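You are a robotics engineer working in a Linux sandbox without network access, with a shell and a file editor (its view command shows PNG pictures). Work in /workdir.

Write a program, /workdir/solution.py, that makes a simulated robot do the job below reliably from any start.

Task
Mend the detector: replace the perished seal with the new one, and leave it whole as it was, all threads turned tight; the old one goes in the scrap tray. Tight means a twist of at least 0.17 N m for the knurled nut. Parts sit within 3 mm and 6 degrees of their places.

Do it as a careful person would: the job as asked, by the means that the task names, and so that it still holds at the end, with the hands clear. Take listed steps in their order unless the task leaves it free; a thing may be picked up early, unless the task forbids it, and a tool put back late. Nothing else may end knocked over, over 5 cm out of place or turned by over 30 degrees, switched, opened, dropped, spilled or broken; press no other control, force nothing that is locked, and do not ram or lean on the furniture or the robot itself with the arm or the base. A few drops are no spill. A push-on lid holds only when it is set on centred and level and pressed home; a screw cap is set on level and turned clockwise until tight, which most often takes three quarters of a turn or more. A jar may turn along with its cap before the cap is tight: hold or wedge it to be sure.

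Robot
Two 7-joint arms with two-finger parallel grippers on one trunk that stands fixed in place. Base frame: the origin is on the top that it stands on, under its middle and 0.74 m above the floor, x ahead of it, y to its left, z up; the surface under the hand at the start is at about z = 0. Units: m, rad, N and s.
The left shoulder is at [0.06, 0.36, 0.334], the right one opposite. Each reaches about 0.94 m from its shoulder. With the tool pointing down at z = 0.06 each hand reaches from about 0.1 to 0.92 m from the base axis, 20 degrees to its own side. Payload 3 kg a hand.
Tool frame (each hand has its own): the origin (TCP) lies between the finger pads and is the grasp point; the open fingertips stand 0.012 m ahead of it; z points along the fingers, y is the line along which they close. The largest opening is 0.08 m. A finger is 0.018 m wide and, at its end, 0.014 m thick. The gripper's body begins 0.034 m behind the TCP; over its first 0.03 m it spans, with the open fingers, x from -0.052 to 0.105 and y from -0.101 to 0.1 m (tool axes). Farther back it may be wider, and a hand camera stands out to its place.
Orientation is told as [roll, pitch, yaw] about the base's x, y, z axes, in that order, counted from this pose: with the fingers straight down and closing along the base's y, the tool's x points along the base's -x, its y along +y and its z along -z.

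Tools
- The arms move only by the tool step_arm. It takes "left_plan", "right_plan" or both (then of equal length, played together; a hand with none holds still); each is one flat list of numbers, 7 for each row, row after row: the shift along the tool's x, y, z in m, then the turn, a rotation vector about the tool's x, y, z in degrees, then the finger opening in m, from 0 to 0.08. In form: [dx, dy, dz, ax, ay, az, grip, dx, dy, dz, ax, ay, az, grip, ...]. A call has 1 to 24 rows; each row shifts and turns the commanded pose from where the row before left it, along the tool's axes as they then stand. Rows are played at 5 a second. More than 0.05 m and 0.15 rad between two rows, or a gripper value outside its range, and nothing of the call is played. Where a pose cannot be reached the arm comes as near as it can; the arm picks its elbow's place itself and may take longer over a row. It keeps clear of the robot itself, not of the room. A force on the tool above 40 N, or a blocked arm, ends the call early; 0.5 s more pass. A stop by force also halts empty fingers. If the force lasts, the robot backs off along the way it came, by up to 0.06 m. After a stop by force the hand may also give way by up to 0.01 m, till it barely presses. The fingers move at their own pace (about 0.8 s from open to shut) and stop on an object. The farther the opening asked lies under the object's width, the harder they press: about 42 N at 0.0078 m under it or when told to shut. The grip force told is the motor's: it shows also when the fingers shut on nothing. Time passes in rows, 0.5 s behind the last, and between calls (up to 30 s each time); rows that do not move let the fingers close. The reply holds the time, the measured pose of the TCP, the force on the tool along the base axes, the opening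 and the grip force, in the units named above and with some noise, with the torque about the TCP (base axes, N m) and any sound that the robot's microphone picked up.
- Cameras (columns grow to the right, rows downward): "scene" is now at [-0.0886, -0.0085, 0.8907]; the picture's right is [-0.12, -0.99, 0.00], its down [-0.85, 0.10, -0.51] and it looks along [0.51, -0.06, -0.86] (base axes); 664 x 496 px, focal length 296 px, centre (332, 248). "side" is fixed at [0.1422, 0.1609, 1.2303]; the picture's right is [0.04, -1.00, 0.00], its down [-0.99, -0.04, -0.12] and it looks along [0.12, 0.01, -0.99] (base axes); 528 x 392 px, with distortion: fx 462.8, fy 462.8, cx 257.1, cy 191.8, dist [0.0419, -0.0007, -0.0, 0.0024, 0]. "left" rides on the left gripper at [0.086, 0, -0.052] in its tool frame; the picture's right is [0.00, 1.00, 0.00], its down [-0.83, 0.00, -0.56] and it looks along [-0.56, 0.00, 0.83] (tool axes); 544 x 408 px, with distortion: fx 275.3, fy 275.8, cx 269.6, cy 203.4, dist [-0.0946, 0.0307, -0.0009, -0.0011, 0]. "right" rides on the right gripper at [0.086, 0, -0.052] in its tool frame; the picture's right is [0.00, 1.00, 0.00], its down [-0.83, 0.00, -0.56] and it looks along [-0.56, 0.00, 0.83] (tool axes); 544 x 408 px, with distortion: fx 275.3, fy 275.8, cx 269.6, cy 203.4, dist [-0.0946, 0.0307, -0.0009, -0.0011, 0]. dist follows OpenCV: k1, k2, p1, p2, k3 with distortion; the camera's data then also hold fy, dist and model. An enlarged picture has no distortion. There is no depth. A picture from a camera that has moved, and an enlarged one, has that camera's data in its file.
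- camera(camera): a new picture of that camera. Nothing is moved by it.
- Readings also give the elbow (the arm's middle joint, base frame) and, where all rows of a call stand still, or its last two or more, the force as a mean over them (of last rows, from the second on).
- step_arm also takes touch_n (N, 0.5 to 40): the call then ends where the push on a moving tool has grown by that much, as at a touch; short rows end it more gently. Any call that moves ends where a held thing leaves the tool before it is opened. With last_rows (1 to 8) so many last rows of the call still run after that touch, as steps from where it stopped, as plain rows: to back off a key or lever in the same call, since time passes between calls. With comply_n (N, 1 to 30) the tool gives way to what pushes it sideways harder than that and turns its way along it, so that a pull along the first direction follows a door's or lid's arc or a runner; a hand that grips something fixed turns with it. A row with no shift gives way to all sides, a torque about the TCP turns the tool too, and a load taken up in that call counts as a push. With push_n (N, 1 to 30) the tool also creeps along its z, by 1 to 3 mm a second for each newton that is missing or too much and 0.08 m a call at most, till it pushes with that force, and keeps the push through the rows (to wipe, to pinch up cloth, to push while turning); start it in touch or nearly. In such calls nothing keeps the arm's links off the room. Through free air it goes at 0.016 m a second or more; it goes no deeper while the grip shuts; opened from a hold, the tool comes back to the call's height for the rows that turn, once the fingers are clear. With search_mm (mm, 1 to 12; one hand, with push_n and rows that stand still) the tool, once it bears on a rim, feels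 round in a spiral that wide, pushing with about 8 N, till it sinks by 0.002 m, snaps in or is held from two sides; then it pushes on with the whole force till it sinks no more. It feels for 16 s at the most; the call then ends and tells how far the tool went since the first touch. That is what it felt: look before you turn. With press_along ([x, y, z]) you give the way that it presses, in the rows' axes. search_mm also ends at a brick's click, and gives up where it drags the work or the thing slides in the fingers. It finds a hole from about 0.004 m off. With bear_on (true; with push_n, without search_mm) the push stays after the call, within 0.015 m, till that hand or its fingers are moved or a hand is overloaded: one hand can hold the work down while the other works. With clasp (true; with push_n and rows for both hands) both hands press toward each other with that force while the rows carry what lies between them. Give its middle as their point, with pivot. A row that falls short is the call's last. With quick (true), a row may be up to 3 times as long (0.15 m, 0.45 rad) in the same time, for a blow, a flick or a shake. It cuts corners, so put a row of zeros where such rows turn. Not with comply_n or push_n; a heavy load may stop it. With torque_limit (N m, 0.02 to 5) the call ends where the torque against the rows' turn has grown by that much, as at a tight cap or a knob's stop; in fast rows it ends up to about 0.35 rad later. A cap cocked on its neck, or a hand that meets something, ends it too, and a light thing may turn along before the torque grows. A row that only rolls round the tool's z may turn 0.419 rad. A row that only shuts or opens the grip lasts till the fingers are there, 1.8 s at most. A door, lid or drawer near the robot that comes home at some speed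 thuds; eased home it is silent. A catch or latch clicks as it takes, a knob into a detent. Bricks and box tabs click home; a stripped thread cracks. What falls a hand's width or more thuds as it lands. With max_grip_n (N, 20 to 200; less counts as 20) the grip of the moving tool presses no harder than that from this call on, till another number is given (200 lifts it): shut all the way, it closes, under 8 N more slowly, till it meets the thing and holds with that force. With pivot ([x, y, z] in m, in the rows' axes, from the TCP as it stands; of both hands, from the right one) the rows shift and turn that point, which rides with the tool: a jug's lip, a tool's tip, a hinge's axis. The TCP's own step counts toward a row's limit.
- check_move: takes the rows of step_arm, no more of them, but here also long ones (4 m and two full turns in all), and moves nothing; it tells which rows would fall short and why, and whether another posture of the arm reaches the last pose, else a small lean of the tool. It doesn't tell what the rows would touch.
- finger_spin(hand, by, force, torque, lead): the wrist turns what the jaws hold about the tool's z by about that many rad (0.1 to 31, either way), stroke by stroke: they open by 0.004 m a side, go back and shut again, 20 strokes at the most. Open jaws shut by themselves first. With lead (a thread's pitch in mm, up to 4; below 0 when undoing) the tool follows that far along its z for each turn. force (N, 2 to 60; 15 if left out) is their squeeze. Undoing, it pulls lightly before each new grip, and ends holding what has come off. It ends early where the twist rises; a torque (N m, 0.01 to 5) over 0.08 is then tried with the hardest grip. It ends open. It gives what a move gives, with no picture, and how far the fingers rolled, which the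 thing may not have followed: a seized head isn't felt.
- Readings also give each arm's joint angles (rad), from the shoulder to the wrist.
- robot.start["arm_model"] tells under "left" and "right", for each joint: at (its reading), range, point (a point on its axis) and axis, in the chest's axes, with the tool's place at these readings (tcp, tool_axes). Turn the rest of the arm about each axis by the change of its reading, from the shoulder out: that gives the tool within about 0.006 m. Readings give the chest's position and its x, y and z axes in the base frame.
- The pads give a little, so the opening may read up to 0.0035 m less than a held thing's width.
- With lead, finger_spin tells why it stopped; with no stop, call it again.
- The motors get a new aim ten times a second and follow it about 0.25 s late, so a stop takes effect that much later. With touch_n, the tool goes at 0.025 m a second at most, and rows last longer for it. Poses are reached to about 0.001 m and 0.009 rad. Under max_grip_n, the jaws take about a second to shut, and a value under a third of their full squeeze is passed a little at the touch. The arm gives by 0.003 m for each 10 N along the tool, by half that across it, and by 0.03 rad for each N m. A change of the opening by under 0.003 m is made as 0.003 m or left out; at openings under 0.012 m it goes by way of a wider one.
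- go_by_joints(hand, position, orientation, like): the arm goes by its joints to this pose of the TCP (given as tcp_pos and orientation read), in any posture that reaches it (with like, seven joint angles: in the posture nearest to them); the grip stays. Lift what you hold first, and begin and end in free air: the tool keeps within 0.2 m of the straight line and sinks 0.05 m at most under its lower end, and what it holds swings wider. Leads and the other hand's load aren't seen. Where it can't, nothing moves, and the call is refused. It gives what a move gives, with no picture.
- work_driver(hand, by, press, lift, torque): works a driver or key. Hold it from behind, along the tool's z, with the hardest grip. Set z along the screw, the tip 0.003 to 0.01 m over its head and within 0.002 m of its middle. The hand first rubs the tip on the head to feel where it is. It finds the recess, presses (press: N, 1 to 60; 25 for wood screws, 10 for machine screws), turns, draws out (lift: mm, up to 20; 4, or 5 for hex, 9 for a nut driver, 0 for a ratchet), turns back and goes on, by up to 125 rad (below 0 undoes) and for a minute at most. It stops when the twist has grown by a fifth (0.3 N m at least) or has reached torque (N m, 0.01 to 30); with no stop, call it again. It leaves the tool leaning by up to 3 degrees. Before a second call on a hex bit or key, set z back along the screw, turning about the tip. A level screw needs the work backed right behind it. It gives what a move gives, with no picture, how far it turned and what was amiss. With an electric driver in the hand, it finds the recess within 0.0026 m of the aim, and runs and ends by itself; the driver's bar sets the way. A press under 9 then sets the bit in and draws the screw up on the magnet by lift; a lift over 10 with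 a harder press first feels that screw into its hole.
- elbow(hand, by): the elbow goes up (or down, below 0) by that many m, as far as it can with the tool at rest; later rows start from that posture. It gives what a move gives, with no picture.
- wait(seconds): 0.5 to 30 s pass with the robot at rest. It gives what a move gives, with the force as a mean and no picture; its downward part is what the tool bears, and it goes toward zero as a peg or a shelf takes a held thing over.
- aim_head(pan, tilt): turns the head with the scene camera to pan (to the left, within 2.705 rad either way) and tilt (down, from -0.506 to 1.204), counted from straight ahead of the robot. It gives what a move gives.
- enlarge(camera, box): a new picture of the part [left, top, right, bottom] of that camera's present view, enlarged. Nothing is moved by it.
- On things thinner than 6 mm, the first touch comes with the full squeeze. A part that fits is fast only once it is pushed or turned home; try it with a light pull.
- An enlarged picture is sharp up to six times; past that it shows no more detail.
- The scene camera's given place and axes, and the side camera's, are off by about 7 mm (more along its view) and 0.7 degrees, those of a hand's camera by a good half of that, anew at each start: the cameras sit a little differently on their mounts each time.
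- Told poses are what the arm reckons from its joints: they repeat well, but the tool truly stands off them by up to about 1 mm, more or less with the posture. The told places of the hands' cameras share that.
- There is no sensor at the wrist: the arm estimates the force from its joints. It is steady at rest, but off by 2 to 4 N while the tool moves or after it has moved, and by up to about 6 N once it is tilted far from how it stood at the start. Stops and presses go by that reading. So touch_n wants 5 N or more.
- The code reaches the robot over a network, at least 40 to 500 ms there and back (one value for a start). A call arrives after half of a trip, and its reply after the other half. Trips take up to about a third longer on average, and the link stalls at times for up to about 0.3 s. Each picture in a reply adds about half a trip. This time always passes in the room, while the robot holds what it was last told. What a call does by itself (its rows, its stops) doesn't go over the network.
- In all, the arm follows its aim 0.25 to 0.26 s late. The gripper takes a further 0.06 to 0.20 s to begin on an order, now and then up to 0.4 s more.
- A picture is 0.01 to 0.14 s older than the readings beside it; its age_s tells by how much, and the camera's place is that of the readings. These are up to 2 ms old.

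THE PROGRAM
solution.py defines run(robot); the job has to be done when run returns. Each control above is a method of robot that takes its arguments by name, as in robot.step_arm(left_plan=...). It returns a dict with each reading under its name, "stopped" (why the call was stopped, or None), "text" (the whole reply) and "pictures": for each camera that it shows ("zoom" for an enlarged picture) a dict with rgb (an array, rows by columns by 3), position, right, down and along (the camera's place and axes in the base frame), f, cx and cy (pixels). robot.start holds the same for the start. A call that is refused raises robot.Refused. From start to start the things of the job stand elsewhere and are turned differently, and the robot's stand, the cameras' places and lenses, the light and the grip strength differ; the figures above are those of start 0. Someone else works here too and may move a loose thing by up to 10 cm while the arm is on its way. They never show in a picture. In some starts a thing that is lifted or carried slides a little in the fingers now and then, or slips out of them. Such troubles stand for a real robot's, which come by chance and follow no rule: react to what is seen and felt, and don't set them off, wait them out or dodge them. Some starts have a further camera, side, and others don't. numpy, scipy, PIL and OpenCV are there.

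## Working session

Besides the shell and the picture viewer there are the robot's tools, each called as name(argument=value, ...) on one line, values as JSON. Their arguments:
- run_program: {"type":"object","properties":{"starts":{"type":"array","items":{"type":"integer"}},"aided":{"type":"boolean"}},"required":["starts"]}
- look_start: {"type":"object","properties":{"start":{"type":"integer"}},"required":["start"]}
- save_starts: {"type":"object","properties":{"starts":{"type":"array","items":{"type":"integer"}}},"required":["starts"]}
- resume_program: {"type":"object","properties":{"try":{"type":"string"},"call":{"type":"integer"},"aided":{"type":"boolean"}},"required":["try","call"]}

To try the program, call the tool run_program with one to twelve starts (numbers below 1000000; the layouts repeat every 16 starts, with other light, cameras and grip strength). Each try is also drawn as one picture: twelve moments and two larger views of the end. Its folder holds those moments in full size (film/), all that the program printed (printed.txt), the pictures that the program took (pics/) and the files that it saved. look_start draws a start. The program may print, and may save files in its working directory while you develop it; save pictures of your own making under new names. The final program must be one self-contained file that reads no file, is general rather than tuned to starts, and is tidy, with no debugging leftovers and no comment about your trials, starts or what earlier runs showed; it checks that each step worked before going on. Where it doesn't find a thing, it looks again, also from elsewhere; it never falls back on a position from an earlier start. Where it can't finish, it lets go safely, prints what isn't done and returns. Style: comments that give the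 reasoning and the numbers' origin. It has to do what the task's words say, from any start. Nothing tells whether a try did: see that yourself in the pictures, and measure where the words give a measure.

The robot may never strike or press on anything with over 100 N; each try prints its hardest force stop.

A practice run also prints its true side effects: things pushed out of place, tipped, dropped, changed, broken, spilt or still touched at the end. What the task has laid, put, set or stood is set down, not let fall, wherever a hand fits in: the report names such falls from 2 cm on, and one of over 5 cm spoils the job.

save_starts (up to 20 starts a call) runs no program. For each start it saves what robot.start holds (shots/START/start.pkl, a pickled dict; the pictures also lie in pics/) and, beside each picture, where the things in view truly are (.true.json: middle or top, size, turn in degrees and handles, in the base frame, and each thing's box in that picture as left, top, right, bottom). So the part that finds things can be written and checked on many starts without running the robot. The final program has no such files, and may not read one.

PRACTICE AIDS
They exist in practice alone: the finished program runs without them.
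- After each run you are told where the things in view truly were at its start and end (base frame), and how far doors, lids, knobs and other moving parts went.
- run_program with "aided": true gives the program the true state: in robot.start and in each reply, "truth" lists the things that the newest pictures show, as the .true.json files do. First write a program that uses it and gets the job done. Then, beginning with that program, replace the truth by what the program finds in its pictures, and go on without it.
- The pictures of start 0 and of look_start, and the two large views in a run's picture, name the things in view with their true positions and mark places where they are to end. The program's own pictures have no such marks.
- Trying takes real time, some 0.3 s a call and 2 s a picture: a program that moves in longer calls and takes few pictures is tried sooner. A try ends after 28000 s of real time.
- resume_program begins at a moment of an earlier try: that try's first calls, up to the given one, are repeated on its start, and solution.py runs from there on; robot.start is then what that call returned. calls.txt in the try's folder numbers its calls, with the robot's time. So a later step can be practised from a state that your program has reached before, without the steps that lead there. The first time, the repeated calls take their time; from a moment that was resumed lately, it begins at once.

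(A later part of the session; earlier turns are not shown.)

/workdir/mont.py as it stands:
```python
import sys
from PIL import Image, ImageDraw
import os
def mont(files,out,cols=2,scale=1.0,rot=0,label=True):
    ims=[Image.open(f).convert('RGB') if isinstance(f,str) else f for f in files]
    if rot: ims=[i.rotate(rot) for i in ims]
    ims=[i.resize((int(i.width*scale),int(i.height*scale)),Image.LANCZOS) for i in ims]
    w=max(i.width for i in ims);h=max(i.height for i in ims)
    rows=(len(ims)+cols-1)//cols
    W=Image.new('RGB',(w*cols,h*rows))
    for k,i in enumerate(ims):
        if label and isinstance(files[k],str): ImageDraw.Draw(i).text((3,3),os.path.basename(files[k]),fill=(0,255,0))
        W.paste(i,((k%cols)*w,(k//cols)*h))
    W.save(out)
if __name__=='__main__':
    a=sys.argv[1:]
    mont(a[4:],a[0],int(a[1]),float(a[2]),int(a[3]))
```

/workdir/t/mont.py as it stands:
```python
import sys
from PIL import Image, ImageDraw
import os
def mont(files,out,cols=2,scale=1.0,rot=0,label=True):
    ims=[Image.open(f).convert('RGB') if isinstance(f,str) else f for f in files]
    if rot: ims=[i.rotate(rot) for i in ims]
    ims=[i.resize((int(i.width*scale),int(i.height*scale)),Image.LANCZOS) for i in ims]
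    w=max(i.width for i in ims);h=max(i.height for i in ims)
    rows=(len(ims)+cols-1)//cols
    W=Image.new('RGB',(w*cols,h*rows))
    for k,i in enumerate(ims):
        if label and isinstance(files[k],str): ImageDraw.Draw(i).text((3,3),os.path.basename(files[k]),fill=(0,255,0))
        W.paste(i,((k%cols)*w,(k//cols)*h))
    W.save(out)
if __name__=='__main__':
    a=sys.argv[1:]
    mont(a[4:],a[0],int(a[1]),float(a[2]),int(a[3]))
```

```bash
            corner = np.clip(middle - size / 2, 0, [columns, rows] - size)
            box = [int(v) for v in (*corner, *(corner + size))]
        view = View(self.robot.enlarge(camera=camera, box=box)["pictures"]["zoom"], self.tables.get(camera))
        view.set_mount(self.mounts[camera])
        if camera == "right":
            pose = self.hand.pose
            for piece in finger_points(self.hand.width, 1) + finger_points(self.hand.width, -1):
                view.hide(piece @ pose.axes.T + pose.place)
        if view.table is None:
            view.learn_table()
            self.tables[camera] = view.table
        return view

    def look_over_table(self, pan=0.0, tilt=1.1):
        self.robot.aim_head(pan=pan, tilt=tilt)
        self.scene = self.look("scene")
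        return self.look("scene", Top.CENTRE, 0.42)

    def others(self, *left_out):
        return [t for t in self.things if t is not self.held and not any(t is o for o in left_out)]

    def candidates(self, view, thing, near, reach):
        """Where this picture may show the thing, leaving out what is known to be another."""
        least = 0.8 if thing.kind is TRAY else 0.4
        return [c for c in view.spot(thing.kind, near, reach)
                if c.score > least and not any(
                    o.kind.colour == thing.kind.colour and apart(o.place, c.place) < o.kind.radius
                    for o in self.others(thing))
                and thing_gap(c.place, self.detector) > 0]

    def close_look(self, thing):
        """From over where the thing should be, measure where it is; False if not there."""
        for _ in range(3):
            pose = self.best_grasp(thing)
            self.travel(pose.at(thing.place[2] + thing.kind.height + HOVER))
            view = self.look(at=thing.place + thing.kind.height * UP, half=thing.kind.radius + 0.035)
            found = [view.refine(c) for c in self.candidates(view, thing, thing.place, 0.04)]
            found = [f for f in found if f.score > 0.35]
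            note("close", thing.name, thing.place, [(f.place, f.yaw, f.score) for f in found])
            if not found:
                return False
            best = max(found, key=lambda f: f.score)
            off = apart(best.place, thing.place)
            thing.place, thing.yaw = best.place, nearest_angle(best.yaw, thing.yaw, 180)
            if off < 0.008:
                return True
        return False

    def search(self, thing, check):
        """Look for a thing from above its last place, then from all over the table, and
        run the check on each likely place until one holds."""
        last = thing.place.copy()
        stations = [last] + [np.array([x, y, 0]) for x, y in
                             ((0.3, 0.1), (0.3, -0.15), (0.5, -0.15), (0.5, 0.1), (0.25, 0.3))]
        for station in stations:
            for side in (-90, 90):
                pose = Pose(at_height(station, HIGH), easy_yaw(station) + side)
                if not self.hand.can_reach([self.hand.pose.at(HIGH), pose]):
                    continue
                self.travel(pose)
                found = self.candidates(self.look(), thing, station, 0.4)
                found += self.candidates(self.look_over_table(), thing, Top.CENTRE, 0.5)
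                for guess in sorted(found, key=lambda c: apart(c.place, last) - c.score)[:3]:
                    thing.place, thing.yaw = guess.place, nearest_angle(guess.yaw, thing.yaw, 180)
                    if check(thing):
                        return
        thing.place = last
        raise Trouble(f"the {thing.name} is not to be found")

    def survey(self):
        """Find the detector, calibrate the hand's camera on it and map the table."""
        for pan, tilt in ((0.0, 1.1), (0.5, 1.0), (-0.5, 1.0), (0.0, 0.8)):
            scene = self.look_over_table(pan, tilt)
            found = [c for c in scene.spot(DETECTOR, Top.CENTRE, 0.5) if c.score > 0.5]
            if found:
                break
        else:
            raise Trouble("the detector is not to be found")
        detector = found[0]
        detector.yaw = nearest_angle(detector.yaw, easy_yaw(detector.place), 180)
        park_left_arm(self.robot, detector.place)
        scene = self.look_over_table(pan, tilt)
        seen_from_head = scene.refine(scene.spot(DETECTOR, detector.place, 0.03)[0])

        start = self.hand.pose
        self.hand.go(Pose(at_height(detector.place, max(HIGH, start.place[2])), detector.yaw - 90))
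        self.hand.go(Pose(at_height(detector.place, HIGH), detector.yaw - 90))
        wide = [self.look()]
        found = wide[0].spot(DETECTOR, detector.place, 0.05)
        if not found:
            raise Trouble("the hand's camera does not see the detector")
        detector.place = found[0].place
        nuts = detector.place + 0.171 * UP
        close = [self.look(at=nuts, half=0.05)]
        for z, side in ((0.218, -90), (0.218, -35), (0.218, 35), (0.218, 90), (HIGH, 90)):
            self.hand.go(Pose(at_height(detector.place, z), detector.yaw + side))
            close.append(self.look(at=nuts, half=0.055))
        wide.append(self.look())
        self.mounts["right"], self.detector, misfit = calibrate(close, detector)
        note("calib", self.mounts["right"] * 1000, self.detector.place, self.detector.yaw, misfit)
        if misfit > 2:
            raise Trouble("the pictures of the detector do not agree")
        centre, along = self.detector.place, heading(self.detector.yaw)
        # The head camera is off by much the same shift all over the table.
        self.mounts["scene"][:3] = scene.told_axes @ (centre - seen_from_head.place)
        for view, camera in ((scene, "scene"), (wide[0], "right"), (wide[1], "right")):
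            view.set_mount(self.mounts[camera])
            self.top.add(view)

        self.studs = [centre - STUD * along, centre + STUD * along]
        self.nuts = [Thing("knurled nut", NUT, at_height(s, NUT.seat)) for s in self.studs]
        self.head = Thing("vent head", HEAD, at_height(centre, HEAD.seat), self.detector.yaw)
        self.tube = Thing("sight tube", TUBE, at_height(centre, TUBE.seat))
        self.old_seal = Thing("perished seal", OLD_SEAL, at_height(centre, OLD_SEAL.seat))
        self.new_seal = Thing("new seal", NEW_SEAL, centre.copy())
        self.tray = Thing("scrap tray", TRAY, centre.copy())
        self.things = [self.detector, self.head, self.tube, self.old_seal, *self.nuts]
        for thing in (self.new_seal, self.tray):
            found = [c for view in (scene, *wide) for c in self.candidates(view, thing, Top.CENTRE, 0.5)]
            if found:
                best = max(found, key=lambda c: c.score)
                thing.place, thing.yaw = best.place, best.yaw
            else:
                self.search(thing, lambda _: True)
            self.things.append(thing)
            note("found", thing.name, thing.place, thing.yaw)
        self.top.measure(self.things)

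    # ----------------------------------------------------------------- planning

    def room(self, points, *left_out):
        """The least distance from these points (last two axes) to anything on the table."""
        gaps = [thing_gap(points, t) for t in self.others(*left_out)] + [self.top.gap(points) + 0.005]
        return np.min(gaps, axis=0).min(axis=-1)

    def best_grasp(self, thing):
        """The upright grasp with room enough round the hand and the least turning."""
        easy = easy_yaw(thing.place)
        if thing.kind.round:
            yaws = easy + np.arange(-135, 136, 15)
        else:
            yaws = [y for y in nearest_angle(thing.yaw, easy) + np.array([0, -180, 180]) if abs(y - easy) < 140]
        poses = [Pose(thing.place + thing.kind.hold_z * UP, yaw) for yaw in yaws]

        def worth(pose):
            flipped = not thing.kind.round and abs(nearest_angle(pose.yaw, thing.yaw) - thing.yaw) > 90
            return (min(self.room(hand_points(pose, thing.kind.opening), thing), 0.025)
                    - 2e-5 * abs(pose.yaw - self.hand.yaw) - 0.018 * flipped)

        return self.first_in_reach(sorted(poses, key=worth, reverse=True),
                                   lambda pose: [pose.at(0.22), pose], f"the {thing.name}")

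    def first_in_reach(self, choices, way, what):
        for choice in choices[:40]:
            if self.hand.can_reach([self.hand.pose.at(max(0.22, self.hand.pose.place[2])), *way(choice)]):
                return choice
        raise Trouble(f"{what} is out of reach")

    def parking_pose(self, thing):
        """A grasp's pose on bare table near the detector, out of the way of later steps."""
        kind = thing.kind
        spots = grid(self.detector.place, 0.45, 0.025, 0).reshape(-1, 3)
        spots = spots[self.room(spots[:, None], thing) > kind.radius + 0.025]
        free = np.array([block_gap(self.kept_free, s, 0, 0, 0, kind.radius, kind.height).min() for s in spots])
        # Close to its own shoulder the arm is folded up; past the detector it leans over it.
        from_shoulder = np.linalg.norm(spots - SHOULDER, axis=1)
        cost = (np.linalg.norm(spots - self.detector.place, axis=1) + 10 * np.maximum(0.03 - free, 0)
                + 2 * np.maximum(0.33 - from_shoulder, 0)
                + 2 * np.maximum(from_shoulder - apart(self.detector.place, SHOULDER), 0))
        choices = []
        for i in np.argsort(cost)[:80]:
            for side in (0, -30, 30, -60, 60, -90, 90):
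                pose = Pose(spots[i] + kind.hold_z * UP, easy_yaw(spots[i]) + side)
                tight = max(0.03 - self.room(hand_points(pose, kind.opening), thing), 0)
                choices.append((cost[i] + 10 * tight + 3e-4 * abs(pose.yaw - self.hand.yaw), pose))
        return self.first_in_reach([pose for _, pose in sorted(choices, key=lambda c: c[0])],
                                   lambda pose: [pose.at(0.22), pose], "every free place")

    def sideways_grasp(self):
        """The nearly level grasp of the seal on its seat. The hand comes in 38 degrees off
        the studs' line, where the fingers pass on both sides of one stud, and stays 0.012
        short of the axis, since its palm meets that stud at 0.010."""
        poses = []
        for way in self.detector.yaw + np.array([38, -38, 142, -142]):
            place = at_height(self.detector.place - 0.012 * heading(way), 0.0555)
            poses += [Pose(place, nearest_angle(way - 180, easy_yaw(place)), SIDEWAYS)]

        def worth(pose):
            room = self.room(hand_points(pose, OLD_SEAL.opening), self.detector, self.old_seal, self.new_seal,
                             *[t for t in self.things if t.place[2] > 0.02])
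            # Pointing away from the shoulder, a little to the left, suits the wrist best.
            return min(room, 0.02) - 1e-4 * abs(nearest_angle(pose.yaw + 180 - easy_yaw(pose.place), 0))

        return self.first_in_reach(sorted(poses, key=worth, reverse=True),
                                   lambda pose: self.sideways_way(pose) + [pose], "the perished seal")

    def sideways_way(self, grasp):
        """Over the studs, turning first and tilting after."""
        over = grasp.at(0.225)
        return [Pose(over.place, grasp.yaw + np.clip(easy_yaw(over.place) - grasp.yaw, -70, 70)), over]

    def tray_pose(self, pitch):
        """Where the hand lays the seal in the tray, along one of the tray's sides."""
        # Tilted by 45 degrees, the hand clears the rim with its fingertips over the floor.
        z = 0.032 if pitch else OLD_SEAL.hold_z + 0.005
        poses = [Pose(at_height(self.tray.place + (0.008 if pitch else 0) * heading(yaw), z), yaw, pitch)
                 for yaw in nearest_angle(self.tray.yaw, self.hand.yaw, 90) + np.arange(-180, 181, 90)]

        def worth(pose):
            return (min(self.room(hand_points(pose, 0.058), self.tray), 0.02)
                    - 3e-5 * abs(pose.yaw - self.hand.yaw))

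        return self.first_in_reach(sorted(poses, key=worth, reverse=True),
                                   lambda pose: [pose.at(0.22), pose], "the scrap tray")

    def keep_room(self):
        """Note where the hand will be for the seals, so that nothing is parked there."""
        tray = [Pose(at_height(self.tray.place, 0.032), self.tray.yaw + turn, 45) for turn in (0, 90, 180, 270)]
        self.kept_free = np.concatenate(
            [hand_points(self.sideways_grasp(), 0.08), hand_points(self.best_grasp(self.new_seal), 0.08)]
            + [hand_points(pose, 0.06) for pose in tray])

    # ----------------------------------------------------------------- handling

    def travel(self, goal):
        """Go up, across and down to a pose, no higher than it takes to clear everything."""
        start = self.hand.pose

        def gaps(pose):
            points = hand_points(pose, self.hand.opening)
            if self.held is not None:
                kind = self.held.kind
                foot = circle(kind.radius, -kind.hold_z - 0.005, count=12)[:, 0] + pose.place
                points = np.concatenate([points, foot])
            return np.array([min(thing_gap(points, t).min() for t in self.others()), self.top.gap(points).min()])

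        if apart(start.place, goal.place) > 0.01 or abs(start.yaw - goal.yaw) > 5:
            for z in np.arange(max(start.place[2], goal.place[2]), 0.36, 0.01):
                way = np.array([gaps(p) for p in [start.at(z)] + start.at(z).towards(goal.at(z), 0.015, 10)])
                # Things that are only guessed to be tall may stand as near as at the ends.
                if way[:, 0].min() > 0.014 and way[:, 1].min() >= min(0.015, way[0, 1], way[-1, 1]):
                    break
            if z > start.place[2] + 0.002:
                self.hand.go(start.at(z))
            if z > goal.place[2] + 0.002:
                self.hand.go(goal.at(z))
        self.hand.go(goal, step=0.03)

    def holds(self, kind):
        return abs(self.hand.width - kind.width) < 0.003 and self.hand.now["right_grip_force"] > 1.2

    def grasp(self, thing, pose):
        """From above: down round the thing and shut on it."""
        kind = thing.kind
        over = pose.at(thing.place[2] + kind.height + 0.02)
        self.hand.opening = kind.opening
        self.travel(over.at(max(over.place[2], min(self.hand.pose.place[2], over.place[2] + 0.025))))
        self.hand.go(over)
        self.hand.settle(over)
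        if not self.hand.go(pose, step=0.005, touch=7) and self.hand.pose.place[2] > pose.place[2] + 0.003:
            raise Trouble(f"the fingers met something on the way down to the {thing.name}")
        self.hand.settle(pose)
        self.hand.jaws(kind.shut)
        if not self.holds(kind):
            raise Trouble(f"the fingers did not get the {thing.name}")
        self.held = thing
        self.in_hand("grasped")

    def pick_up(self, thing):
        if not self.close_look(thing):
            self.search(thing, self.close_look)
        self.grasp(thing, self.best_grasp(thing))

    def in_hand(self, tag=""):
        """How the held thing has slid: along the tool's x and z, and its tilt about y."""
        kind, pose = self.held.kind, self.hand.pose
        if not self.holds(kind):
            raise Slipped(f"the {self.held.name} is no longer between the fingers")
        edges = kind.edges
        if kind in (NEW_SEAL, OLD_SEAL):
            edges = edges * [1.22, self.hand.width / 0.054, 1]
        view = self.look(at=pose.place, half=kind.radius + 0.015)
        pivot = edges - [[0, 0, kind.hold_z], [0, 0, 0], [0, 0, 0]]
        offsets, score = view.fit(pivot, pose.place, pose.axes @ DOWNWARD, [0.006, 0, 0.008, 0, 14, 0], pose.axes)
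        note("hand", tag, self.held.name, offsets[:3] * 1000, offsets[3:], score)
        return offsets

    def let_go(self, opening=None):
        thing, self.held = self.held, None
        self.hand.jaws(opening or thing.kind.opening)
        pose = self.hand.pose
        thing.place, thing.yaw = pose.place - thing.kind.hold_z * UP, pose.yaw
        return thing

    def lower(self, pose, feel_from=0.008, push=5):
        """Bring the held thing straight down until it bears; gives how far it is above the pose."""
        self.hand.go(pose.raised(feel_from), step=0.005, touch=7) and self.hand.go(pose.raised(-0.005), step=0.0012, touch=push)
        return self.hand.pose.place[2] - pose.place[2]

    def park(self):
        """Stand the held thing on a free place."""
        pose = self.parking_pose(self.held)
        note("park", self.held.name, pose.place, pose.yaw)
        self.travel(pose.raised(0.04))
        self.in_hand("park")
        above = self.lower(pose)
        note("above", above)
        thing = self.let_go()
        thing.place[2] = 0
        self.hand.go(self.hand.pose.at(thing.kind.height + 0.03))

    # -------------------------------------------------------------------- steps

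    def round_nut(self, stud, z, yaw):
        """Bring the open jaws down round the nut on this stud, square to the boss, and turn."""
        pose = Pose(at_height(stud, z), self.detector.yaw)
        self.hand.opening = NUT.opening
        self.travel(pose.at(0.215))
        self.hand.go(pose.at(0.195))
        self.hand.settle(pose.at(0.195))
        if not self.hand.go(pose, step=0.005, touch=7):
            raise Trouble("the fingers met something on the way down to a nut")
        self.hand.opening = NUT_FREE
        self.hand.play(self.hand.stroke_rows(yaw - self.detector.yaw, NUT_FREE))
        self.hand.settle(Pose(pose.place, yaw))

    def spin_nut(self, way, strokes):
        """Strokes of grip, turn, open and turn back (way 1 undoes), following the thread."""
        stroke = (self.hand.stroke_rows(way * STROKE, NUT.shut, way * PITCH * STROKE / 360)
                  + self.hand.stroke_rows(-way * STROKE, NUT_FREE))
        self.hand.play(stroke * strokes)
        self.hand.opening = NUT_FREE

    def take_nut_off(self, index):
        nut, stud = self.nuts[index], self.studs[index]
        self.round_nut(stud, NUT.seat + NUT.hold_z, self.detector.yaw - STROKE / 2)
        self.spin_nut(1, 20)            # the nut runs 6 turns on its stud
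        for _ in range(6):
            self.hand.opening = NUT.shut
            self.hand.play(self.hand.stroke_rows(STROKE / 2, NUT.shut))
            pose = self.hand.pose
            if self.hand.go(pose.raised(0.012), step=0.002, touch=6) and self.holds(NUT):
                self.held = nut
                self.hand.go(pose.at(0.215), step=0.02)
                self.in_hand("off")
                return self.park()
            note("still on", self.hand.pose.place)
            self.hand.jaws(NUT_FREE)
            self.hand.go(Pose(at_height(stud, pose.place[2]), self.detector.yaw - STROKE / 2))
            self.spin_nut(1, 2)
        raise Trouble("a nut does not come off")

    def take_off(self, thing):
        pose = Pose(thing.place + thing.kind.hold_z * UP, self.detector.yaw)
        self.grasp(thing, pose)
        clear = pose.at(STUD_TOP + thing.kind.hold_z + 0.02)
        if not self.hand.go(pose.raised(0.035), step=0.005, touch=15):
            raise Trouble(f"the {thing.name} does not come off")
        self.hand.go(clear, step=0.015)
        self.in_hand("off")
        self.park()

    def look_at_tray(self, tray):
        view = self.look()
        found = [view.refine(c) for c in self.candidates(view, tray, tray.place, 0.15)]
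        note("tray", tray.place, [(f.place, f.yaw, f.score) for f in found])
        if found:
            tray.place, tray.yaw = found[0].place, found[0].yaw
        return bool(found)

    def scrap_old_seal(self):
        hand, grasp = self.hand, self.sideways_grasp()
        note("sideways", grasp.place, grasp.yaw)
        turn, over = self.sideways_way(grasp)
        hand.opening = OLD_SEAL.opening
        self.travel(turn)
        hand.go(over)
        hand.go(grasp.at(0.195))
        hand.settle(grasp.at(0.195))
        for z in (0.13, 0.075, grasp.place[2]):
            if not hand.go(grasp.at(z), step=0.005 if z > 0.07 else 0.002, touch=7) and hand.pose.place[2] > 0.058:
                raise Trouble("the hand met something on the way down to the perished seal")
        hand.settle(grasp)
        self.look()
        hand.jaws(OLD_SEAL.shut)
        if hand.width < 0.045:
            raise Trouble("the fingers did not get the perished seal")
        self.held = self.old_seal
        # The ring goes oval as it leaves the float, so that stretch is taken slowly.
        hand.go(grasp.at(0.09), step=0.004)
        hand.go(grasp.at(0.125), step=0.002)
        hand.go(over, step=0.01)
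        self.look()
        if not self.holds(OLD_SEAL):
            raise Slipped("the perished seal is no longer between the fingers")
        pose = self.tray_pose(45)
        note("traypose", pose.place, pose.yaw)
        hand.go(pose.at(0.225), step=0.03)
        hand.go(pose.at(0.13), step=0.03)
        self.look_at_tray(self.tray)
        pose = self.tray_pose(45)
        hand.go(pose.at(0.13))
        hand.go(pose.at(0.06), step=0.02)
        hand.go(pose, step=0.003, touch=7)
        self.look()
        self.let_go(0.058)
        self.old_seal.place = at_height(self.tray.place, 0.004)
        hand.go(pose.at(0.13), step=0.02)
        self.look()
        hand.go(pose.at(0.22))
        hand.go(Pose(at_height(pose.place, 0.22), easy_yaw(pose.place) + np.clip(pose.yaw - easy_yaw(pose.place), -60, 60)))

    def fit_new_seal(self):
        hand = self.hand
        self.pick_up(self.new_seal)
        # Between the studs, palm and camera bar pass only at 32 to 50 degrees off square.
        yaw = self.detector.yaw + (38 if hand.yaw > self.detector.yaw else -38)
        pose = Pose(at_height(self.detector.place, 0.0712), yaw)
        self.travel(pose.at(0.21))
        hand.go(pose.at(0.195))
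        hand.settle(pose.at(0.195))
        hand.go(pose.at(0.13), step=0.005, touch=7)
        hand.settle(pose.at(0.13))
        self.in_hand("over")
        hand.go(pose.at(0.085), step=0.003, touch=7)
        hand.settle(pose.at(0.085))
        hand.go(pose, step=0.0015, touch=6)
        self.look()
        self.let_go(0.06)
        self.new_seal.place = at_height(self.detector.place, NEW_SEAL.seat)
        hand.go(pose.at(0.21), step=0.02)
        self.look(at=self.new_seal.place, half=0.05)

    def put_on(self, thing, place, yaw, feel_from):
        """Carry the held thing over its place on the detector and lower it until it bears."""
        kind = thing.kind
        pose = Pose(place + kind.hold_z * UP, yaw)
        self.travel(pose.at(max(0.215, STUD_TOP + kind.hold_z + 0.02)))
        over = pose.raised(feel_from)
        self.hand.go(over, step=0.015)
        self.hand.settle(over)
        self.in_hand("over")
        above = self.lower(pose, 0.008, 7)
        note("above", thing.name, above)
        return above

    def fit_part(self, thing, feel_from):
        self.pick_up(thing)
        seat = at_height(self.detector.place, thing.kind.seat)
        above = self.put_on(thing, seat, self.detector.yaw, feel_from)
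        if abs(above) > 0.003:
            raise Trouble(f"the {thing.name} does not go home")
        self.let_go()
        thing.place = seat
        self.hand.go(self.hand.pose.at(0.215), step=0.02)
        self.look()

    def start_nut(self, index):
        nut, stud = self.nuts[index], self.studs[index]
        self.pick_up(nut)
        above = self.put_on(nut, at_height(stud, NUT.seat + 0.006), self.detector.yaw + STROKE / 2, 0.015)
        if abs(above) > 0.003:
            raise Trouble("a nut does not go onto its stud")
        self.held = None
        nut.place = at_height(stud, NUT.seat)
        self.spin_nut(-1, 18)
        self.look()

    def tighten(self, index):
        hand, stud = self.hand, self.studs[index]
        start = Pose(at_height(stud, NUT.seat + NUT.hold_z), self.detector.yaw + STROKE / 2)
        if apart(hand.pose.place, stud) > 0.003:
            hand.go(hand.pose.at(0.215), step=0.02)
            self.round_nut(stud, start.place[2], start.yaw)
        for count in range(12):
            hand.go(start)
            hand.jaws(0.0)
            free = hand.play(hand.stroke_rows(-STROKE, 0.0, pace=8)[1:], torque_limit=0.3)
            note("tighten", index, count, free, hand.pose.yaw, hand.now["right_moment"])
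            hand.jaws(0.032)
            if not free:
                break
        for count in range(6):
            hand.go(Pose(start.place, self.detector.yaw + 15))
            hand.now = self.robot.finger_spin(hand="right", by=0.6, force=40, torque=0.25, lead=1)
            hand.opening = 0.032
            note("spin", hand.now["stopped"], hand.now["text"][:300])
            if "rose to the torque" in hand.now["text"]:
                break
        self.look()

    def work(self):
        self.survey()
        self.keep_room()
        for index in (0, 1):
            self.take_nut_off(index)
        self.take_off(self.head)
        self.take_off(self.tube)
        self.scrap_old_seal()
        self.fit_new_seal()
        self.fit_part(self.tube, 0.06)
        self.fit_part(self.head, 0.032)
        self.start_nut(1)
        self.hand.go(self.hand.pose.at(0.215), step=0.02)
        self.start_nut(0)
        for index in (0, 1, 0):
            self.tighten(index)
        self.hand.go(self.hand.pose.at(HIGH), step=0.03)
        self.look()


def run(robot):
    job = Job(robot)
    try:
        job.work()
    except Trouble as trouble:
        print("Not done:", trouble)
        job.look()
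        job.look("scene")
E
cat > dev/proxy.py <<'E'


# ======== DEV ONLY ========
import re as _re, pickle as _pickle, traceback as _tb
_LOG=open('log.txt','w'); np.set_printoptions(precision=4,suppress=True,linewidth=250)
_T=[0,0]
def _f(v,k=1,d=1): return '['+' '.join(f'{x*k:.{d}f}' for x in v)+']'
def _s(a):
    if isinstance(a,float): return f'{a:.4g}'
    if isinstance(a,(list,tuple)): return '('+' '.join(_s(x) for x in a)+')'
    return str(a)
def note(*a): print(f'N {_T[0]} t={_T[1]}',*[_s(x) for x in a],file=_LOG,flush=True)
class _Proxy:
    def __init__(s,r): s._r=r; s.start=r.start; s.Refused=r.Refused; s._last={}
    def __getattr__(s,name):
        def call(**kw):
            try: r=getattr(s._r,name)(**kw)
            except s.Refused as x:
                print('R',name,x,file=_LOG,flush=True); raise
            _T[0]+=1; _T[1]=r.get('time_s',_T[1]); n=_T[0]
            if name=='check_move':
                if 'short' in r['text']: print('c',n,r['text'][:140].replace('\n',' '),file=_LOG,flush=True)
            elif 'right_tcp_pos' in r:
                h='left' if kw.get('hand')=='left' else 'right'
                extra=[l[:200] for l in r['text'].split('\n') if not any(l.startswith(k) for k in ('time_s','left_','right_','chest','head pan','left joints','right joints','stops so','stopped'))]
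                st=r['stopped'] or ''
                st='TOUCH' if 'as much as was asked' in st else 'TORQUE' if 'amount asked' in st else ('!! '+st[:220] if st else '')
                a={k:v for k,v in kw.items() if 'plan' not in k and k not in('like','position','orientation','hand')}
                print('m',n,f"t={r['time_s']}",name if name!='step_arm' else len(kw['right_plan'])//7,_f(r[h+'_tcp_pos'],1000),_f(np.degrees(r[h+'_orientation'])),'F'+_f(r[h+'_force']),f"Mz={r[h+'_moment'][2]:.2f} w={r[h+'_grip_width']*1000:.1f} gf={r[h+'_grip_force']}",a or '',st,('!! '+str(extra)) if extra else '','q='+_f(r[h+'_joint angles'],1,2),file=_LOG,flush=True)
            if r.get('pictures'):
                o=[]
                for t in r.get('truth',[]):
                    if t['name']=='leaflet': continue
                    c=t.get('centre',t.get('top')); x=f"{t['name'].split()[-1] if t['name']!='perished seal' else 'old'}{_f(c,1000,0)}"+(f"y{t.get('yaw'):.0f}" if t['name'] in('vent head','scrap tray') else '')+(f"t{t.get('tilt')}" if t.get('tilt') else '')
                    o.append(x)
                new=[x for x in o if x not in s._last]; s._last={**{k:v for k,v in s._last.items() if k.split('[')[0] not in [y.split('[')[0] for y in o]},**{x:1 for x in o}}
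                print('P',n,kw.get('camera'),' '.join(new),file=_LOG,flush=True)
            return r
        return call
_run=run
def run(robot):
    try: _run(_Proxy(robot))
    except Exception:
        print(_tb.format_exc(),file=_LOG,flush=True); raise
E
cat > build.sh <<'E'
#!/bin/bash
cd /workdir; cat src/[a-z]_*.py dev/proxy.py > solution.py; python3 -c "import ast;ast.parse(open('/workdir/solution.py').read())"
E
chmod +x build.sh; ./build.sh; tail -5 runs/027_start1/calls.txt; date
```

```text
13 18.5 s step_arm
14 18.8 s enlarge
15 20.6 s step_arm
16 20.9 s enlarge
17 21.4 s enlarge
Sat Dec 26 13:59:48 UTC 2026
```

run_program(starts=[0,9], aided=true)

```text
start 0: the program ran to its end; ended at 406 s after 245 calls; force stops 0; side effects: fob head is still touched; picture: runs/029_start0/film.png
truly, at the start (base frame, m): detector float middle [0.335, 0.14, 0.073], turned -90.0 degrees; seal middle [0.379, -0.017, 0.006], turned -127.0 degrees; sight tube middle [0.335, 0.14, 0.094], turned -90.0 degrees; vent head middle [0.335, 0.14, 0.164], turned -90.0 degrees; knurled nut middle [0.335, 0.181, 0.163], turned -90.0 degrees; knurled nut middle [0.335, 0.099, 0.163], turned -90.0 degrees; perished seal middle [0.335, 0.14, 0.048], turned -90.0 degrees; scrap tray top [0.459, -0.23, 0.004], turned -122.0 degrees; scrap tray middle [0.459, -0.23, 0.011], turned -122.0 degrees; leaflet middle [0.572, 0.515, 0.133], turned -81.0 degrees
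truly, at the end (base frame, m): detector float middle [0.335, 0.14, 0.073], turned -90.0 degrees; seal middle [0.334, 0.14, 0.048], turned -152.0 degrees; sight tube middle [0.334, 0.14, 0.094], turned -60.0 degrees; vent head middle [0.334, 0.14, 0.173], turned -90.0 degrees; knurled nut middle [0.26, 0.017, 0.008], turned -78.0 degrees; knurled nut middle [0.21, 0.116, 0.008], turned -136.0 degrees; perished seal middle [0.464, -0.234, 0.01], turned -75.0 degrees; scrap tray top [0.459, -0.23, 0.004], turned -122.0 degrees; scrap tray middle [0.459, -0.23, 0.011], turned -122.0 degrees; leaflet middle [0.572, 0.515, 0.133], turned -81.0 degrees
Not done: the vent head does not go home

start 9: the program crashed; ended at 7 s after 8 calls; force stops 0; side effects: none; picture: runs/029_start9/film.png
truly, at the start (base frame, m): seal middle [0.167, -0.024, 0.006], turned -51.0 degrees; sight tube middle [0.135, 0.14, 0.094], turned -90.0 degrees; vent head middle [0.135, 0.14, 0.164], turned -90.0 degrees; knurled nut middle [0.135, 0.181, 0.163], turned -90.0 degrees; knurled nut middle [0.135, 0.099, 0.163], turned -90.0 degrees; perished seal middle [0.135, 0.14, 0.048], turned -90.0 degrees; scrap tray top [0.166, -0.179, 0.004], turned -68.0 degrees; leaflet middle [0.364, 0.443, 0.133], turned -107.0 degrees
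truly, at the end (base frame, m): detector float middle [0.135, 0.14, 0.073], turned -90.0 degrees; seal middle [0.167, -0.024, 0.006], turned -51.0 degrees; sight tube middle [0.135, 0.14, 0.094], turned -90.0 degrees; vent head middle [0.135, 0.14, 0.164], turned -90.0 degrees; knurled nut middle [0.135, 0.181, 0.163], turned -90.0 degrees; knurled nut middle [0.135, 0.099, 0.163], turned -90.0 degrees; perished seal middle [0.135, 0.14, 0.048], turned -90.0 degrees; scrap tray top [0.166, -0.179, 0.004], turned -68.0 degrees; door lever middle [0.622, 1.012, 0.281], turned to -0.0 degrees (shut 0.0, open 40.0); leaflet middle [0.364, 0.443, 0.133], turned -107.0 degrees
truly, parts that move: door lever turns from 0 (shut) to 40 (open) degrees: -0 at the start, -0 to -0 on the way, -0 at the end
Traceback (most recent call last):
  File "solution.py", line 1167, in run
    try: _run(_Proxy(robot))
         ~~~~^^^^^^^^^^^^^^^
  File "solution.py", line 1121, in run
    job.work()
    ~~~~~~~~^^
  File "solution.py", line 1099, in work
    self.survey()
    ~~~~~~~~~~~^^
  File "solution.py", line 692, in survey
    self.hand.go(Pose(at_height(detector.place, max(HIGH, start.place[2])), detector.yaw - 90))
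    ~~~~~~~~~~~~^^^^^^^^^^^^^^^^^^^^^^^^^^^^^^^^^^^^^^^^^^^^^^^^^^^^^^^^^^^^^^^^^^^^^^^^^^^^^^^
  File "solution.py", line 476, in go
    return self.play(self.rows(poses, step, 8.0), **({"touch_n": touch} if touch else {}))
           ~~~~~~~~~^^^^^^^^^^^^^^^^^^^^^^^^^^^^^^^^^^^^^^^^^^^^^^^^^^^^^^^^^^^^^^^^^^^^^^
  File "solution.py", line 462, in play
    self.now = self.robot.step_arm(right_plan=part.ravel().tolist(), **limits)
               ~~~~~~~~~~~~~~~~~~~^^^^^^^^^^^^^^^^^^^^^^^^^^^^^^^^^^^^^^^^^^^^
  File "solution.py", line 1142, in call
    try: r=getattr(s._r,name)(**kw)
           ~~~~~~~~~~~~~~~~~~^^^^^^
Refused: 0.0801 is not a number from 0 to 0.08
```

```bash
cd /workdir; cat > lg.sh <<'E'
#!/bin/bash
# usage: lg.sh rundir [from to]  : full log between call numbers; without: notes only
cd /workdir; R=runs/$1
if [ -z "$2" ]; then grep -E '^N|^P [0-9]+ [a-z]+ .+|!!|^R|Error' $R/log.txt | sed 's/ q=\[[^]]*\]//' | cut -c1-${W:-230}
else awk -v a=$2 -v b=$3 '$2>=a && $2<=b' $R/log.txt | sed "${Q:-s/ q=\[[^]]*\]//}" | cut -c1-${W:-230}; fi
E
./lg.sh 029_start0; ./lg.sh 029_start0 228 245; ls runs/029_start0/pics | grep png | tr '\n' ' '
```

```text
P 2 scene float[335 140 73] seal[379 -17 6] tube[335 140 94] head[335 140 164]y-90 nut[335 181 163] nut[335 99 163] old[335 140 48] tray[459 -230 4]y-122 tray[459 -230 11]y-122
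P 10 right gasket[335 140 135]
P 13 right tray[459 -230 11]y-122
N 22 t=19.5 calib [-0.4683 -3.3883 -1.1822 -2.5705 -2.7745  0.9317] [0.3336 0.1412 0.    ] 90.11 0.7018
N 22 t=19.5 found new seal [ 0.377  -0.0169  0.    ] 0
N 22 t=19.5 found scrap tray [ 0.462 -0.232  0.   ] 60
P 49 right nut[335 99 203]t1 tray[459 -230 11]y-122
N 49 t=109.6 hand off knurled nut [-7.0604  0.      7.0933] [ 0.     -1.0221  0.    ] 0.6143
N 50 t=109.6 park knurled nut [0.2086 0.1162 0.0165] 27.67
P 53 right nut[210 116 45]
N 53 t=114.7 hand park knurled nut [13.232  0.    -4.253] [0.     4.4917 0.    ] 0.5853
N 55 t=118.7 above 0.0035
P 82 right nut[335 182 203]t1 nut[210 116 8]
N 82 t=208.1 hand off knurled nut [-3.5242  0.      5.0694] [ 0.     -2.0116  0.    ] 0.6161
N 83 t=208.1 park knurled nut [0.2586 0.0162 0.0165] 47.17
P 87 right nut[258 15 44]t1 tray[459 -230 11]y-122
N 87 t=213.5 hand park knurled nut [-8.3888  0.      8.8987] [ 0.     -4.0661  0.    ] 0.5569
N 89 t=217.5 above 0.0039
P 101 right head[334 140 164]y-90 nut[260 17 8]
N 101 t=230.8 hand grasped vent head [ 0.8465  0.     -3.4412] [ 0.     -2.9743  0.    ] 0.5332
P 104 right head[335 139 213]y-91t1
N 104 t=234.0 hand off vent head [ 0.0142  0.     -2.529 ] [ 0.     -3.0335  0.    ] 0.6322
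N 105 t=234.0 park vent head [0.1336 0.1912 0.0145] 97.39
P 108 right head[134 190 61]y-83t1
N 108 t=238.5 hand park vent head [ 0.0776  0.     -0.1859] [ 0.     -0.8053  0.    ] 0.8132
N 110 t=243.3 above -0.0007
P 123 right tube[334 140 94]t1 gasket[334 140 136]t1 head[134 190 21]y-83 tray[459 -230 11]y-122
N 123 t=257.4 hand grasped sight tube [-0.5876  0.     -0.5811] [ 0.     -0.0649  0.    ] 0.7123
P 126 right tube[335 140 231]t1 gasket[335 140 272]t1
N 126 t=261.7 hand off sight tube [-0.2225  0.     -0.6008] [ 0.     -0.0178  0.    ] 0.8485
N 127 t=261.7 park sight tube [0.1836 0.0412 0.0745] 87.88
P 130 right tube[183 40 81]t1 gasket[183 40 123]t1 tray[459 -230 11]y-122
N 130 t=265.8 hand park sight tube [-0.0722  0.     -0.3089] [0.     0.0021 0.    ] 0.7861
N 132 t=270.4 above -0.0001
N 135 t=272.6 sideways [0.341  0.1318 0.0555] -51.89
P 149 right tube[186 40 40]
P 154 right gasket[186 40 82] old[333 142 214]
N 155 t=304.6 traypose [ 0.4689 -0.236   0.032 ] -30
P 158 right old[463 -233 115]t29
N 158 t=309.6 tray [ 0.462 -0.232  0.   ] ()
P 163 right old[461 -233 18]t18
P 166 right old[464 -234 10]
N 172 t=325.7 close new seal [ 0.377  -0.0169  0.    ] (([ 0.3782 -0.016   0.    ] 0 0.9913))
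N 181 t=333.1 hand grasped new seal [-5.7166  0.      2.6109] [0.     4.4639 0.    ] 0.5645
P 191 right seal[334 140 121]t1
N 191 t=345.5 hand over new seal [-1.664   0.      0.0843] [0.     5.4539 0.    ] 0.5269
P 194 right seal[334 140 62]
P 197 right seal[334 140 48]
N 201 t=358.5 close sight tube [0.1842 0.0413 0.    ] (([0.1847 0.0416 0.    ] 0 0.9526))
P 207 right tube[185 41 40] gasket[185 41 82]
N 207 t=364.6 hand grasped sight tube [-2.2692  0.      1.2456] [ 0.    -0.494  0.   ] 0.6204
P 214 right tube[335 140 153] gasket[335 140 195]
N 214 t=373.1 hand over sight tube [-1.171   0.      0.0972] [0.     0.1186 0.    ] 0.6977
N 216 t=378.7 above sight tube 0.0008
P 219 right tube[334 140 94] gasket[334 140 136]
N 223 t=385.2 close vent head [0.133  0.1917 0.    ] (([0.1327 0.1912 0.    ] 97.31 0.9265))
N 235 t=395.8 hand grasped vent head [-0.5057  0.     -0.415 ] [ 0.    -0.935  0.   ] 0.7327
P 242 right head[334 140 197]y-91 tray[459 -230 11]y-122
N 242 t=403.2 hand over vent head [ 0.1865  0.     -3.4282] [ 0.     -3.3003  0.    ] 0.678
N 243 t=405.4 above vent head 0.0082
P 244 right head[334 140 173]y-90
m 228 t=388.8 1 [132.7 191.9 61.7] [-0.1 0.4 96.9] F[0.7 0.7 0.4] Mz=0.09 w=71.5 gf=0.1   
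m 229 t=389.6 1 [132.8 190.5 62.9] [0.3 -0.3 97.5] F[0.3 0.7 -0.1] Mz=-0.12 w=71.5 gf=0.1   
m 230 t=392.2 10 [132.8 191.1 13.9] [-0.2 -0.1 97.5] F[0.8 0.2 1.9] Mz=0.12 w=71.5 gf=0.2 {'touch_n': 7}  
m 231 t=393.0 1 [132.9 191.3 15.4] [-0.1 0.4 97.0] F[1.0 0.0 1.1] Mz=0.02 w=71.5 gf=0.0   
m 232 t=393.8 1 [132.0 191.2 14.3] [0.3 -0.2 97.5] F[-0.3 0.4 0.9] Mz=0.01 w=71.5 gf=0.0   
m 233 t=394.6 1 [132.9 191.2 14.0] [-0.2 -0.1 97.5] F[-0.9 0.5 0.3] Mz=0.03 w=71.5 gf=0.0   
m 234 t=395.8 1 [132.9 191.2 14.0] [-0.2 -0.1 97.5] F[-0.7 1.0 0.0] Mz=0.08 w=51.5 gf=34.1   
P 235 right 
N 235 t=395.8 hand grasped vent head [-0.5057  0.     -0.415 ] [ 0.    -0.935  0.   ] 0.7327
m 236 t=397.8 6 [132.5 191.8 214.6] [-0.2 -0.1 97.5] F[2.0 -0.5 -1.8] Mz=-0.19 w=51.5 gf=42.0   
m 237 t=399.8 7 [334.2 140.9 215.8] [0.1 0.1 89.8] F[1.5 0.3 0.0] Mz=0.07 w=51.5 gf=42.1   
m 238 t=400.8 2 [333.2 140.7 189.4] [0.1 0.1 89.8] F[-0.5 -0.3 -0.3] Mz=0.14 w=51.5 gf=41.7   
m 239 t=401.6 1 [333.8 141.6 189.7] [-0.5 0.1 90.4] F[1.0 0.4 -0.9] Mz=-0.14 w=51.5 gf=42.1   
m 240 t=402.4 1 [333.8 141.5 188.7] [0.1 0.1 90.4] F[0.9 -0.2 -0.5] Mz=-0.02 w=51.5 gf=41.8   
m 241 t=403.2 1 [333.8 140.9 190.1] [0.1 -0.4 89.8] F[1.2 0.0 -0.9] Mz=-0.17 w=51.5 gf=41.7   
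P 242 right head[334 140 197]y-91 tray[459 -230 11]y-122
N 242 t=403.2 hand over vent head [ 0.1865  0.     -3.4282] [ 0.     -3.3003  0.    ] 0.678
m 243 t=405.4 5 [333.6 140.7 165.7] [0.0 0.2 90.0] F[1.2 0.7 1.1] Mz=0.16 w=51.5 gf=41.9 {'touch_n': 7} TOUCH 
N 243 t=405.4 above vent head 0.0082
P 244 right head[334 140 173]y-90
P 245 scene 
000_left.png 000_right.png 000_scene.png 000_side.png 002_zoom.png 003_zoom.png 007_zoom.png 008_zoom.png 011_zoom.png 012_zoom.png 015_zoom.png 017_zoom.png 019_zoom.png 022_zoom.png 024_zoom.png 025_zoom.png 064_zoom.png 069_zoom.png 107_zoom.png 112_zoom.png 128_zoom.png 131_zoom.png 135_zoom.png 152_zoom.png 155_zoom.png 159_zoom.png 180_zoom.png 186_zoom.png 190_zoom.png 195_zoom.png 198_zoom.png 205_zoom.png 214_zoom.png 225_zoom.png 228_zoom.png 232_zoom.png 236_zoom.png 242_zoom.png 249_zoom.png 255_zoom.png 259_zoom.png 271_zoom.png 279_zoom.png 281_zoom.png 282_zoom.png 
```

```bash
cd /workdir && cat > pm.sh <<'E'
#!/bin/bash
# pm.sh run cols scale n1 n2 ... : montage of pictures by my log's call numbers
cd /workdir; python3 - "$@" <<'P'
import sys,glob,re
from PIL import Image,ImageDraw
from mont import mont
run,cols,scale=sys.argv[1],int(sys.argv[2]),float(sys.argv[3]); ims=[]
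def pics(run):
    ns=[int(l.split()[1]) for l in open(f'runs/{run}/log.txt') if l.startswith('P ')]
    fs=[f for f in sorted(glob.glob(f'runs/{run}/pics/*.png'),key=lambda f:int(f.split('/')[-1].split('_')[0])) if not f.split('/')[-1].startswith('000')]
    return dict(zip(ns,fs[-len(ns):]))
for a in sys.argv[4:]:
    r,n=(a.split(':') if ':' in a else (run,a))
    if ':' in a and '_' not in r: r=run.split('_')[0]+'_start'+r
    f=pics(r)[int(n)]; im=Image.open(f).convert('RGB').point(lambda v:min(255,int(v*1.25))).resize((544,408)); ImageDraw.Draw(im).text((3,3),a+' '+f.split('/')[-1],fill=(0,255,0)); ims.append(im)
mont(ims,'/tmp/m.png',cols,scale)
P
E
chmod +x pm.sh; ./pm.sh 029_start0 4 0.85 49 53 82 87 101 108 123 130 149 158 163 181 191 194 197 242; ./lg.sh 029_start0 23 34;  ./lg.sh 029_start0 135 168
```

```text
m 25 t=25.4 12 [333.7 100.7 309.9] [-0.1 0.0 90.2] F[0.1 1.3 -0.6] Mz=-0.11 w=41.9 gf=0.1   
m 26 t=26.8 4 [333.3 99.9 215.1] [0.0 0.1 90.5] F[1.1 0.2 3.2] Mz=0.05 w=41.9 gf=0.0   
m 27 t=27.6 1 [333.9 100.6 194.9] [0.0 0.1 90.0] F[1.1 -0.4 1.8] Mz=0.00 w=41.9 gf=0.0   
m 28 t=28.4 1 [334.1 99.5 195.0] [0.0 0.0 90.0] F[0.7 0.0 1.7] Mz=0.08 w=41.9 gf=0.0   
m 29 t=29.2 1 [333.9 100.6 194.9] [0.0 0.0 90.0] F[0.6 0.0 1.7] Mz=-0.03 w=41.9 gf=0.1   
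m 30 t=30.0 1 [334.0 100.5 195.0] [0.0 0.0 90.0] F[0.5 0.0 1.6] Mz=-0.03 w=41.9 gf=0.1   
m 31 t=31.6 5 [333.3 100.0 172.1] [-0.1 0.0 90.0] F[-0.4 -0.1 0.3] Mz=0.12 w=41.9 gf=0.0 {'touch_n': 7}  
m 32 t=33.2 4 [333.6 99.6 171.6] [0.0 0.0 35.0] F[-0.5 -0.5 0.2] Mz=-0.11 w=29.0 gf=0.0   
m 33 t=34.0 1 [333.6 99.6 171.2] [0.0 0.0 35.4] F[-0.5 -0.5 -0.1] Mz=-0.07 w=29.0 gf=0.1   
m 34 t=34.8 1 [333.4 100.7 172.4] [0.0 0.0 34.9] F[-0.7 0.4 -0.2] Mz=-0.05 w=29.0 gf=0.0   
N 135 t=272.6 sideways [0.341  0.1318 0.0555] -51.89
m 136 t=273.9 3 [184.6 42.0 225.0] [-0.1 -0.2 87.8] F[0.9 0.5 0.0] Mz=-0.21 w=67.5 gf=0.1   
m 137 t=276.4 9 [341.0 131.9 224.1] [-0.2 0.2 17.8] F[0.3 -0.1 0.8] Mz=0.04 w=67.5 gf=0.0   
m 138 t=279.6 13 [341.0 131.9 225.6] [-0.3 74.2 -51.8] F[-1.6 1.6 2.5] Mz=-0.01 w=67.5 gf=0.1   
m 139 t=280.4 1 [340.8 131.9 194.0] [-0.2 74.3 -52.1] F[-0.8 1.1 4.8] Mz=-0.01 w=67.5 gf=0.0   
m 140 t=281.4 1 [341.7 131.6 195.5] [-0.1 73.5 -52.0] F[-1.2 1.4 3.6] Mz=-0.04 w=67.5 gf=0.1   
m 141 t=282.2 1 [340.7 131.7 195.5] [1.1 73.9 -50.9] F[-0.6 1.4 4.4] Mz=-0.10 w=67.5 gf=0.1   
m 142 t=283.0 1 [340.9 131.6 194.4] [-0.4 74.2 -52.3] F[-0.4 0.6 4.6] Mz=-0.09 w=67.5 gf=0.0   
m 143 t=286.2 13 [341.0 131.5 129.5] [-0.4 74.3 -52.3] F[-1.5 2.0 5.0] Mz=0.15 w=67.5 gf=0.1 {'touch_n': 7}  
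m 144 t=289.0 11 [340.9 132.5 74.3] [-0.2 73.9 -52.0] F[-1.2 0.2 5.8] Mz=-0.11 w=67.5 gf=0.2 {'touch_n': 7}  
m 145 t=291.6 10 [341.6 131.8 55.7] [-0.2 73.8 -52.1] F[-1.1 1.9 5.8] Mz=0.12 w=67.5 gf=0.1 {'touch_n': 7}  
m 146 t=292.4 1 [341.0 131.6 55.9] [-0.1 73.8 -51.9] F[0.0 1.4 5.7] Mz=0.15 w=67.5 gf=0.0   
m 147 t=293.2 1 [340.9 131.4 54.8] [0.9 74.2 -50.9] F[-0.3 0.6 5.9] Mz=0.17 w=67.5 gf=0.1   
m 148 t=294.0 1 [341.2 131.7 55.6] [-0.2 73.8 -52.0] F[0.9 0.1 2.9] Mz=0.15 w=67.5 gf=0.0   
P 149 right tube[186 40 40]
m 150 t=295.4 1 [341.9 131.6 55.5] [0.0 73.8 -51.9] F[0.7 0.3 4.2] Mz=0.14 w=51.4 gf=42.0   
m 151 t=297.8 9 [339.2 132.3 89.7] [-0.1 73.8 -52.0] F[-2.7 2.3 1.4] Mz=-0.26 w=51.4 gf=41.7   
m 152 t=302.0 18 [341.7 132.1 126.8] [-0.5 74.4 -52.4] F[-2.2 0.8 2.8] Mz=-0.45 w=36.3 gf=3.3   
m 153 t=304.6 10 [340.6 131.9 224.2] [-0.4 74.2 -52.4] F[-1.8 2.2 2.9] Mz=-0.34 w=36.3 gf=2.9   
P 154 right gasket[186 40 82] old[333 142 214]
N 155 t=304.6 traypose [ 0.4689 -0.236   0.032 ] -30
m 156 t=308.2 13 [468.9 -235.7 227.2] [-0.2 44.6 -30.3] F[-2.8 2.7 2.6] Mz=0.03 w=36.3 gf=3.3   
m 157 t=309.6 4 [469.2 -235.5 130.0] [0.3 45.3 -29.7] F[-1.9 0.2 2.8] Mz=-0.04 w=36.3 gf=3.2   
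P 158 right old[463 -233 115]t29
N 158 t=309.6 tray [ 0.462 -0.232  0.   ] ()
m 160 t=310.8 1 [469.1 -235.9 130.1] [-0.3 44.9 -30.2] F[-2.5 0.3 2.0] Mz=-0.10 w=36.3 gf=2.9   
m 161 t=312.2 4 [469.0 -236.2 59.6] [0.0 44.8 -29.9] F[-1.0 0.5 2.3] Mz=-0.05 w=36.3 gf=3.0   
m 162 t=314.8 10 [467.8 -236.4 32.1] [0.0 44.7 -30.0] F[-1.4 0.6 3.7] Mz=-0.10 w=36.3 gf=3.3 {'touch_n': 7}  
P 163 right old[461 -233 18]t18
m 164 t=316.0 1 [467.8 -236.5 32.1] [0.6 44.9 -29.5] F[-1.7 1.2 3.2] Mz=-0.07 w=58.2 gf=0.1   
m 165 t=317.6 5 [470.2 -234.9 130.2] [-0.3 44.8 -30.3] F[-2.9 2.1 1.1] Mz=-0.26 w=58.2 gf=0.1   
P 166 right old[464 -234 10]
m 167 t=319.0 3 [469.4 -236.4 219.9] [-0.3 45.0 -30.3] F[-0.4 1.4 1.3] Mz=-0.08 w=58.2 gf=0.1   
m 168 t=321.0 7 [468.9 -236.0 220.8] [0.4 0.2 2.1] F[-0.3 1.1 0.6] Mz=0.04 w=58.2 gf=0.0   
```

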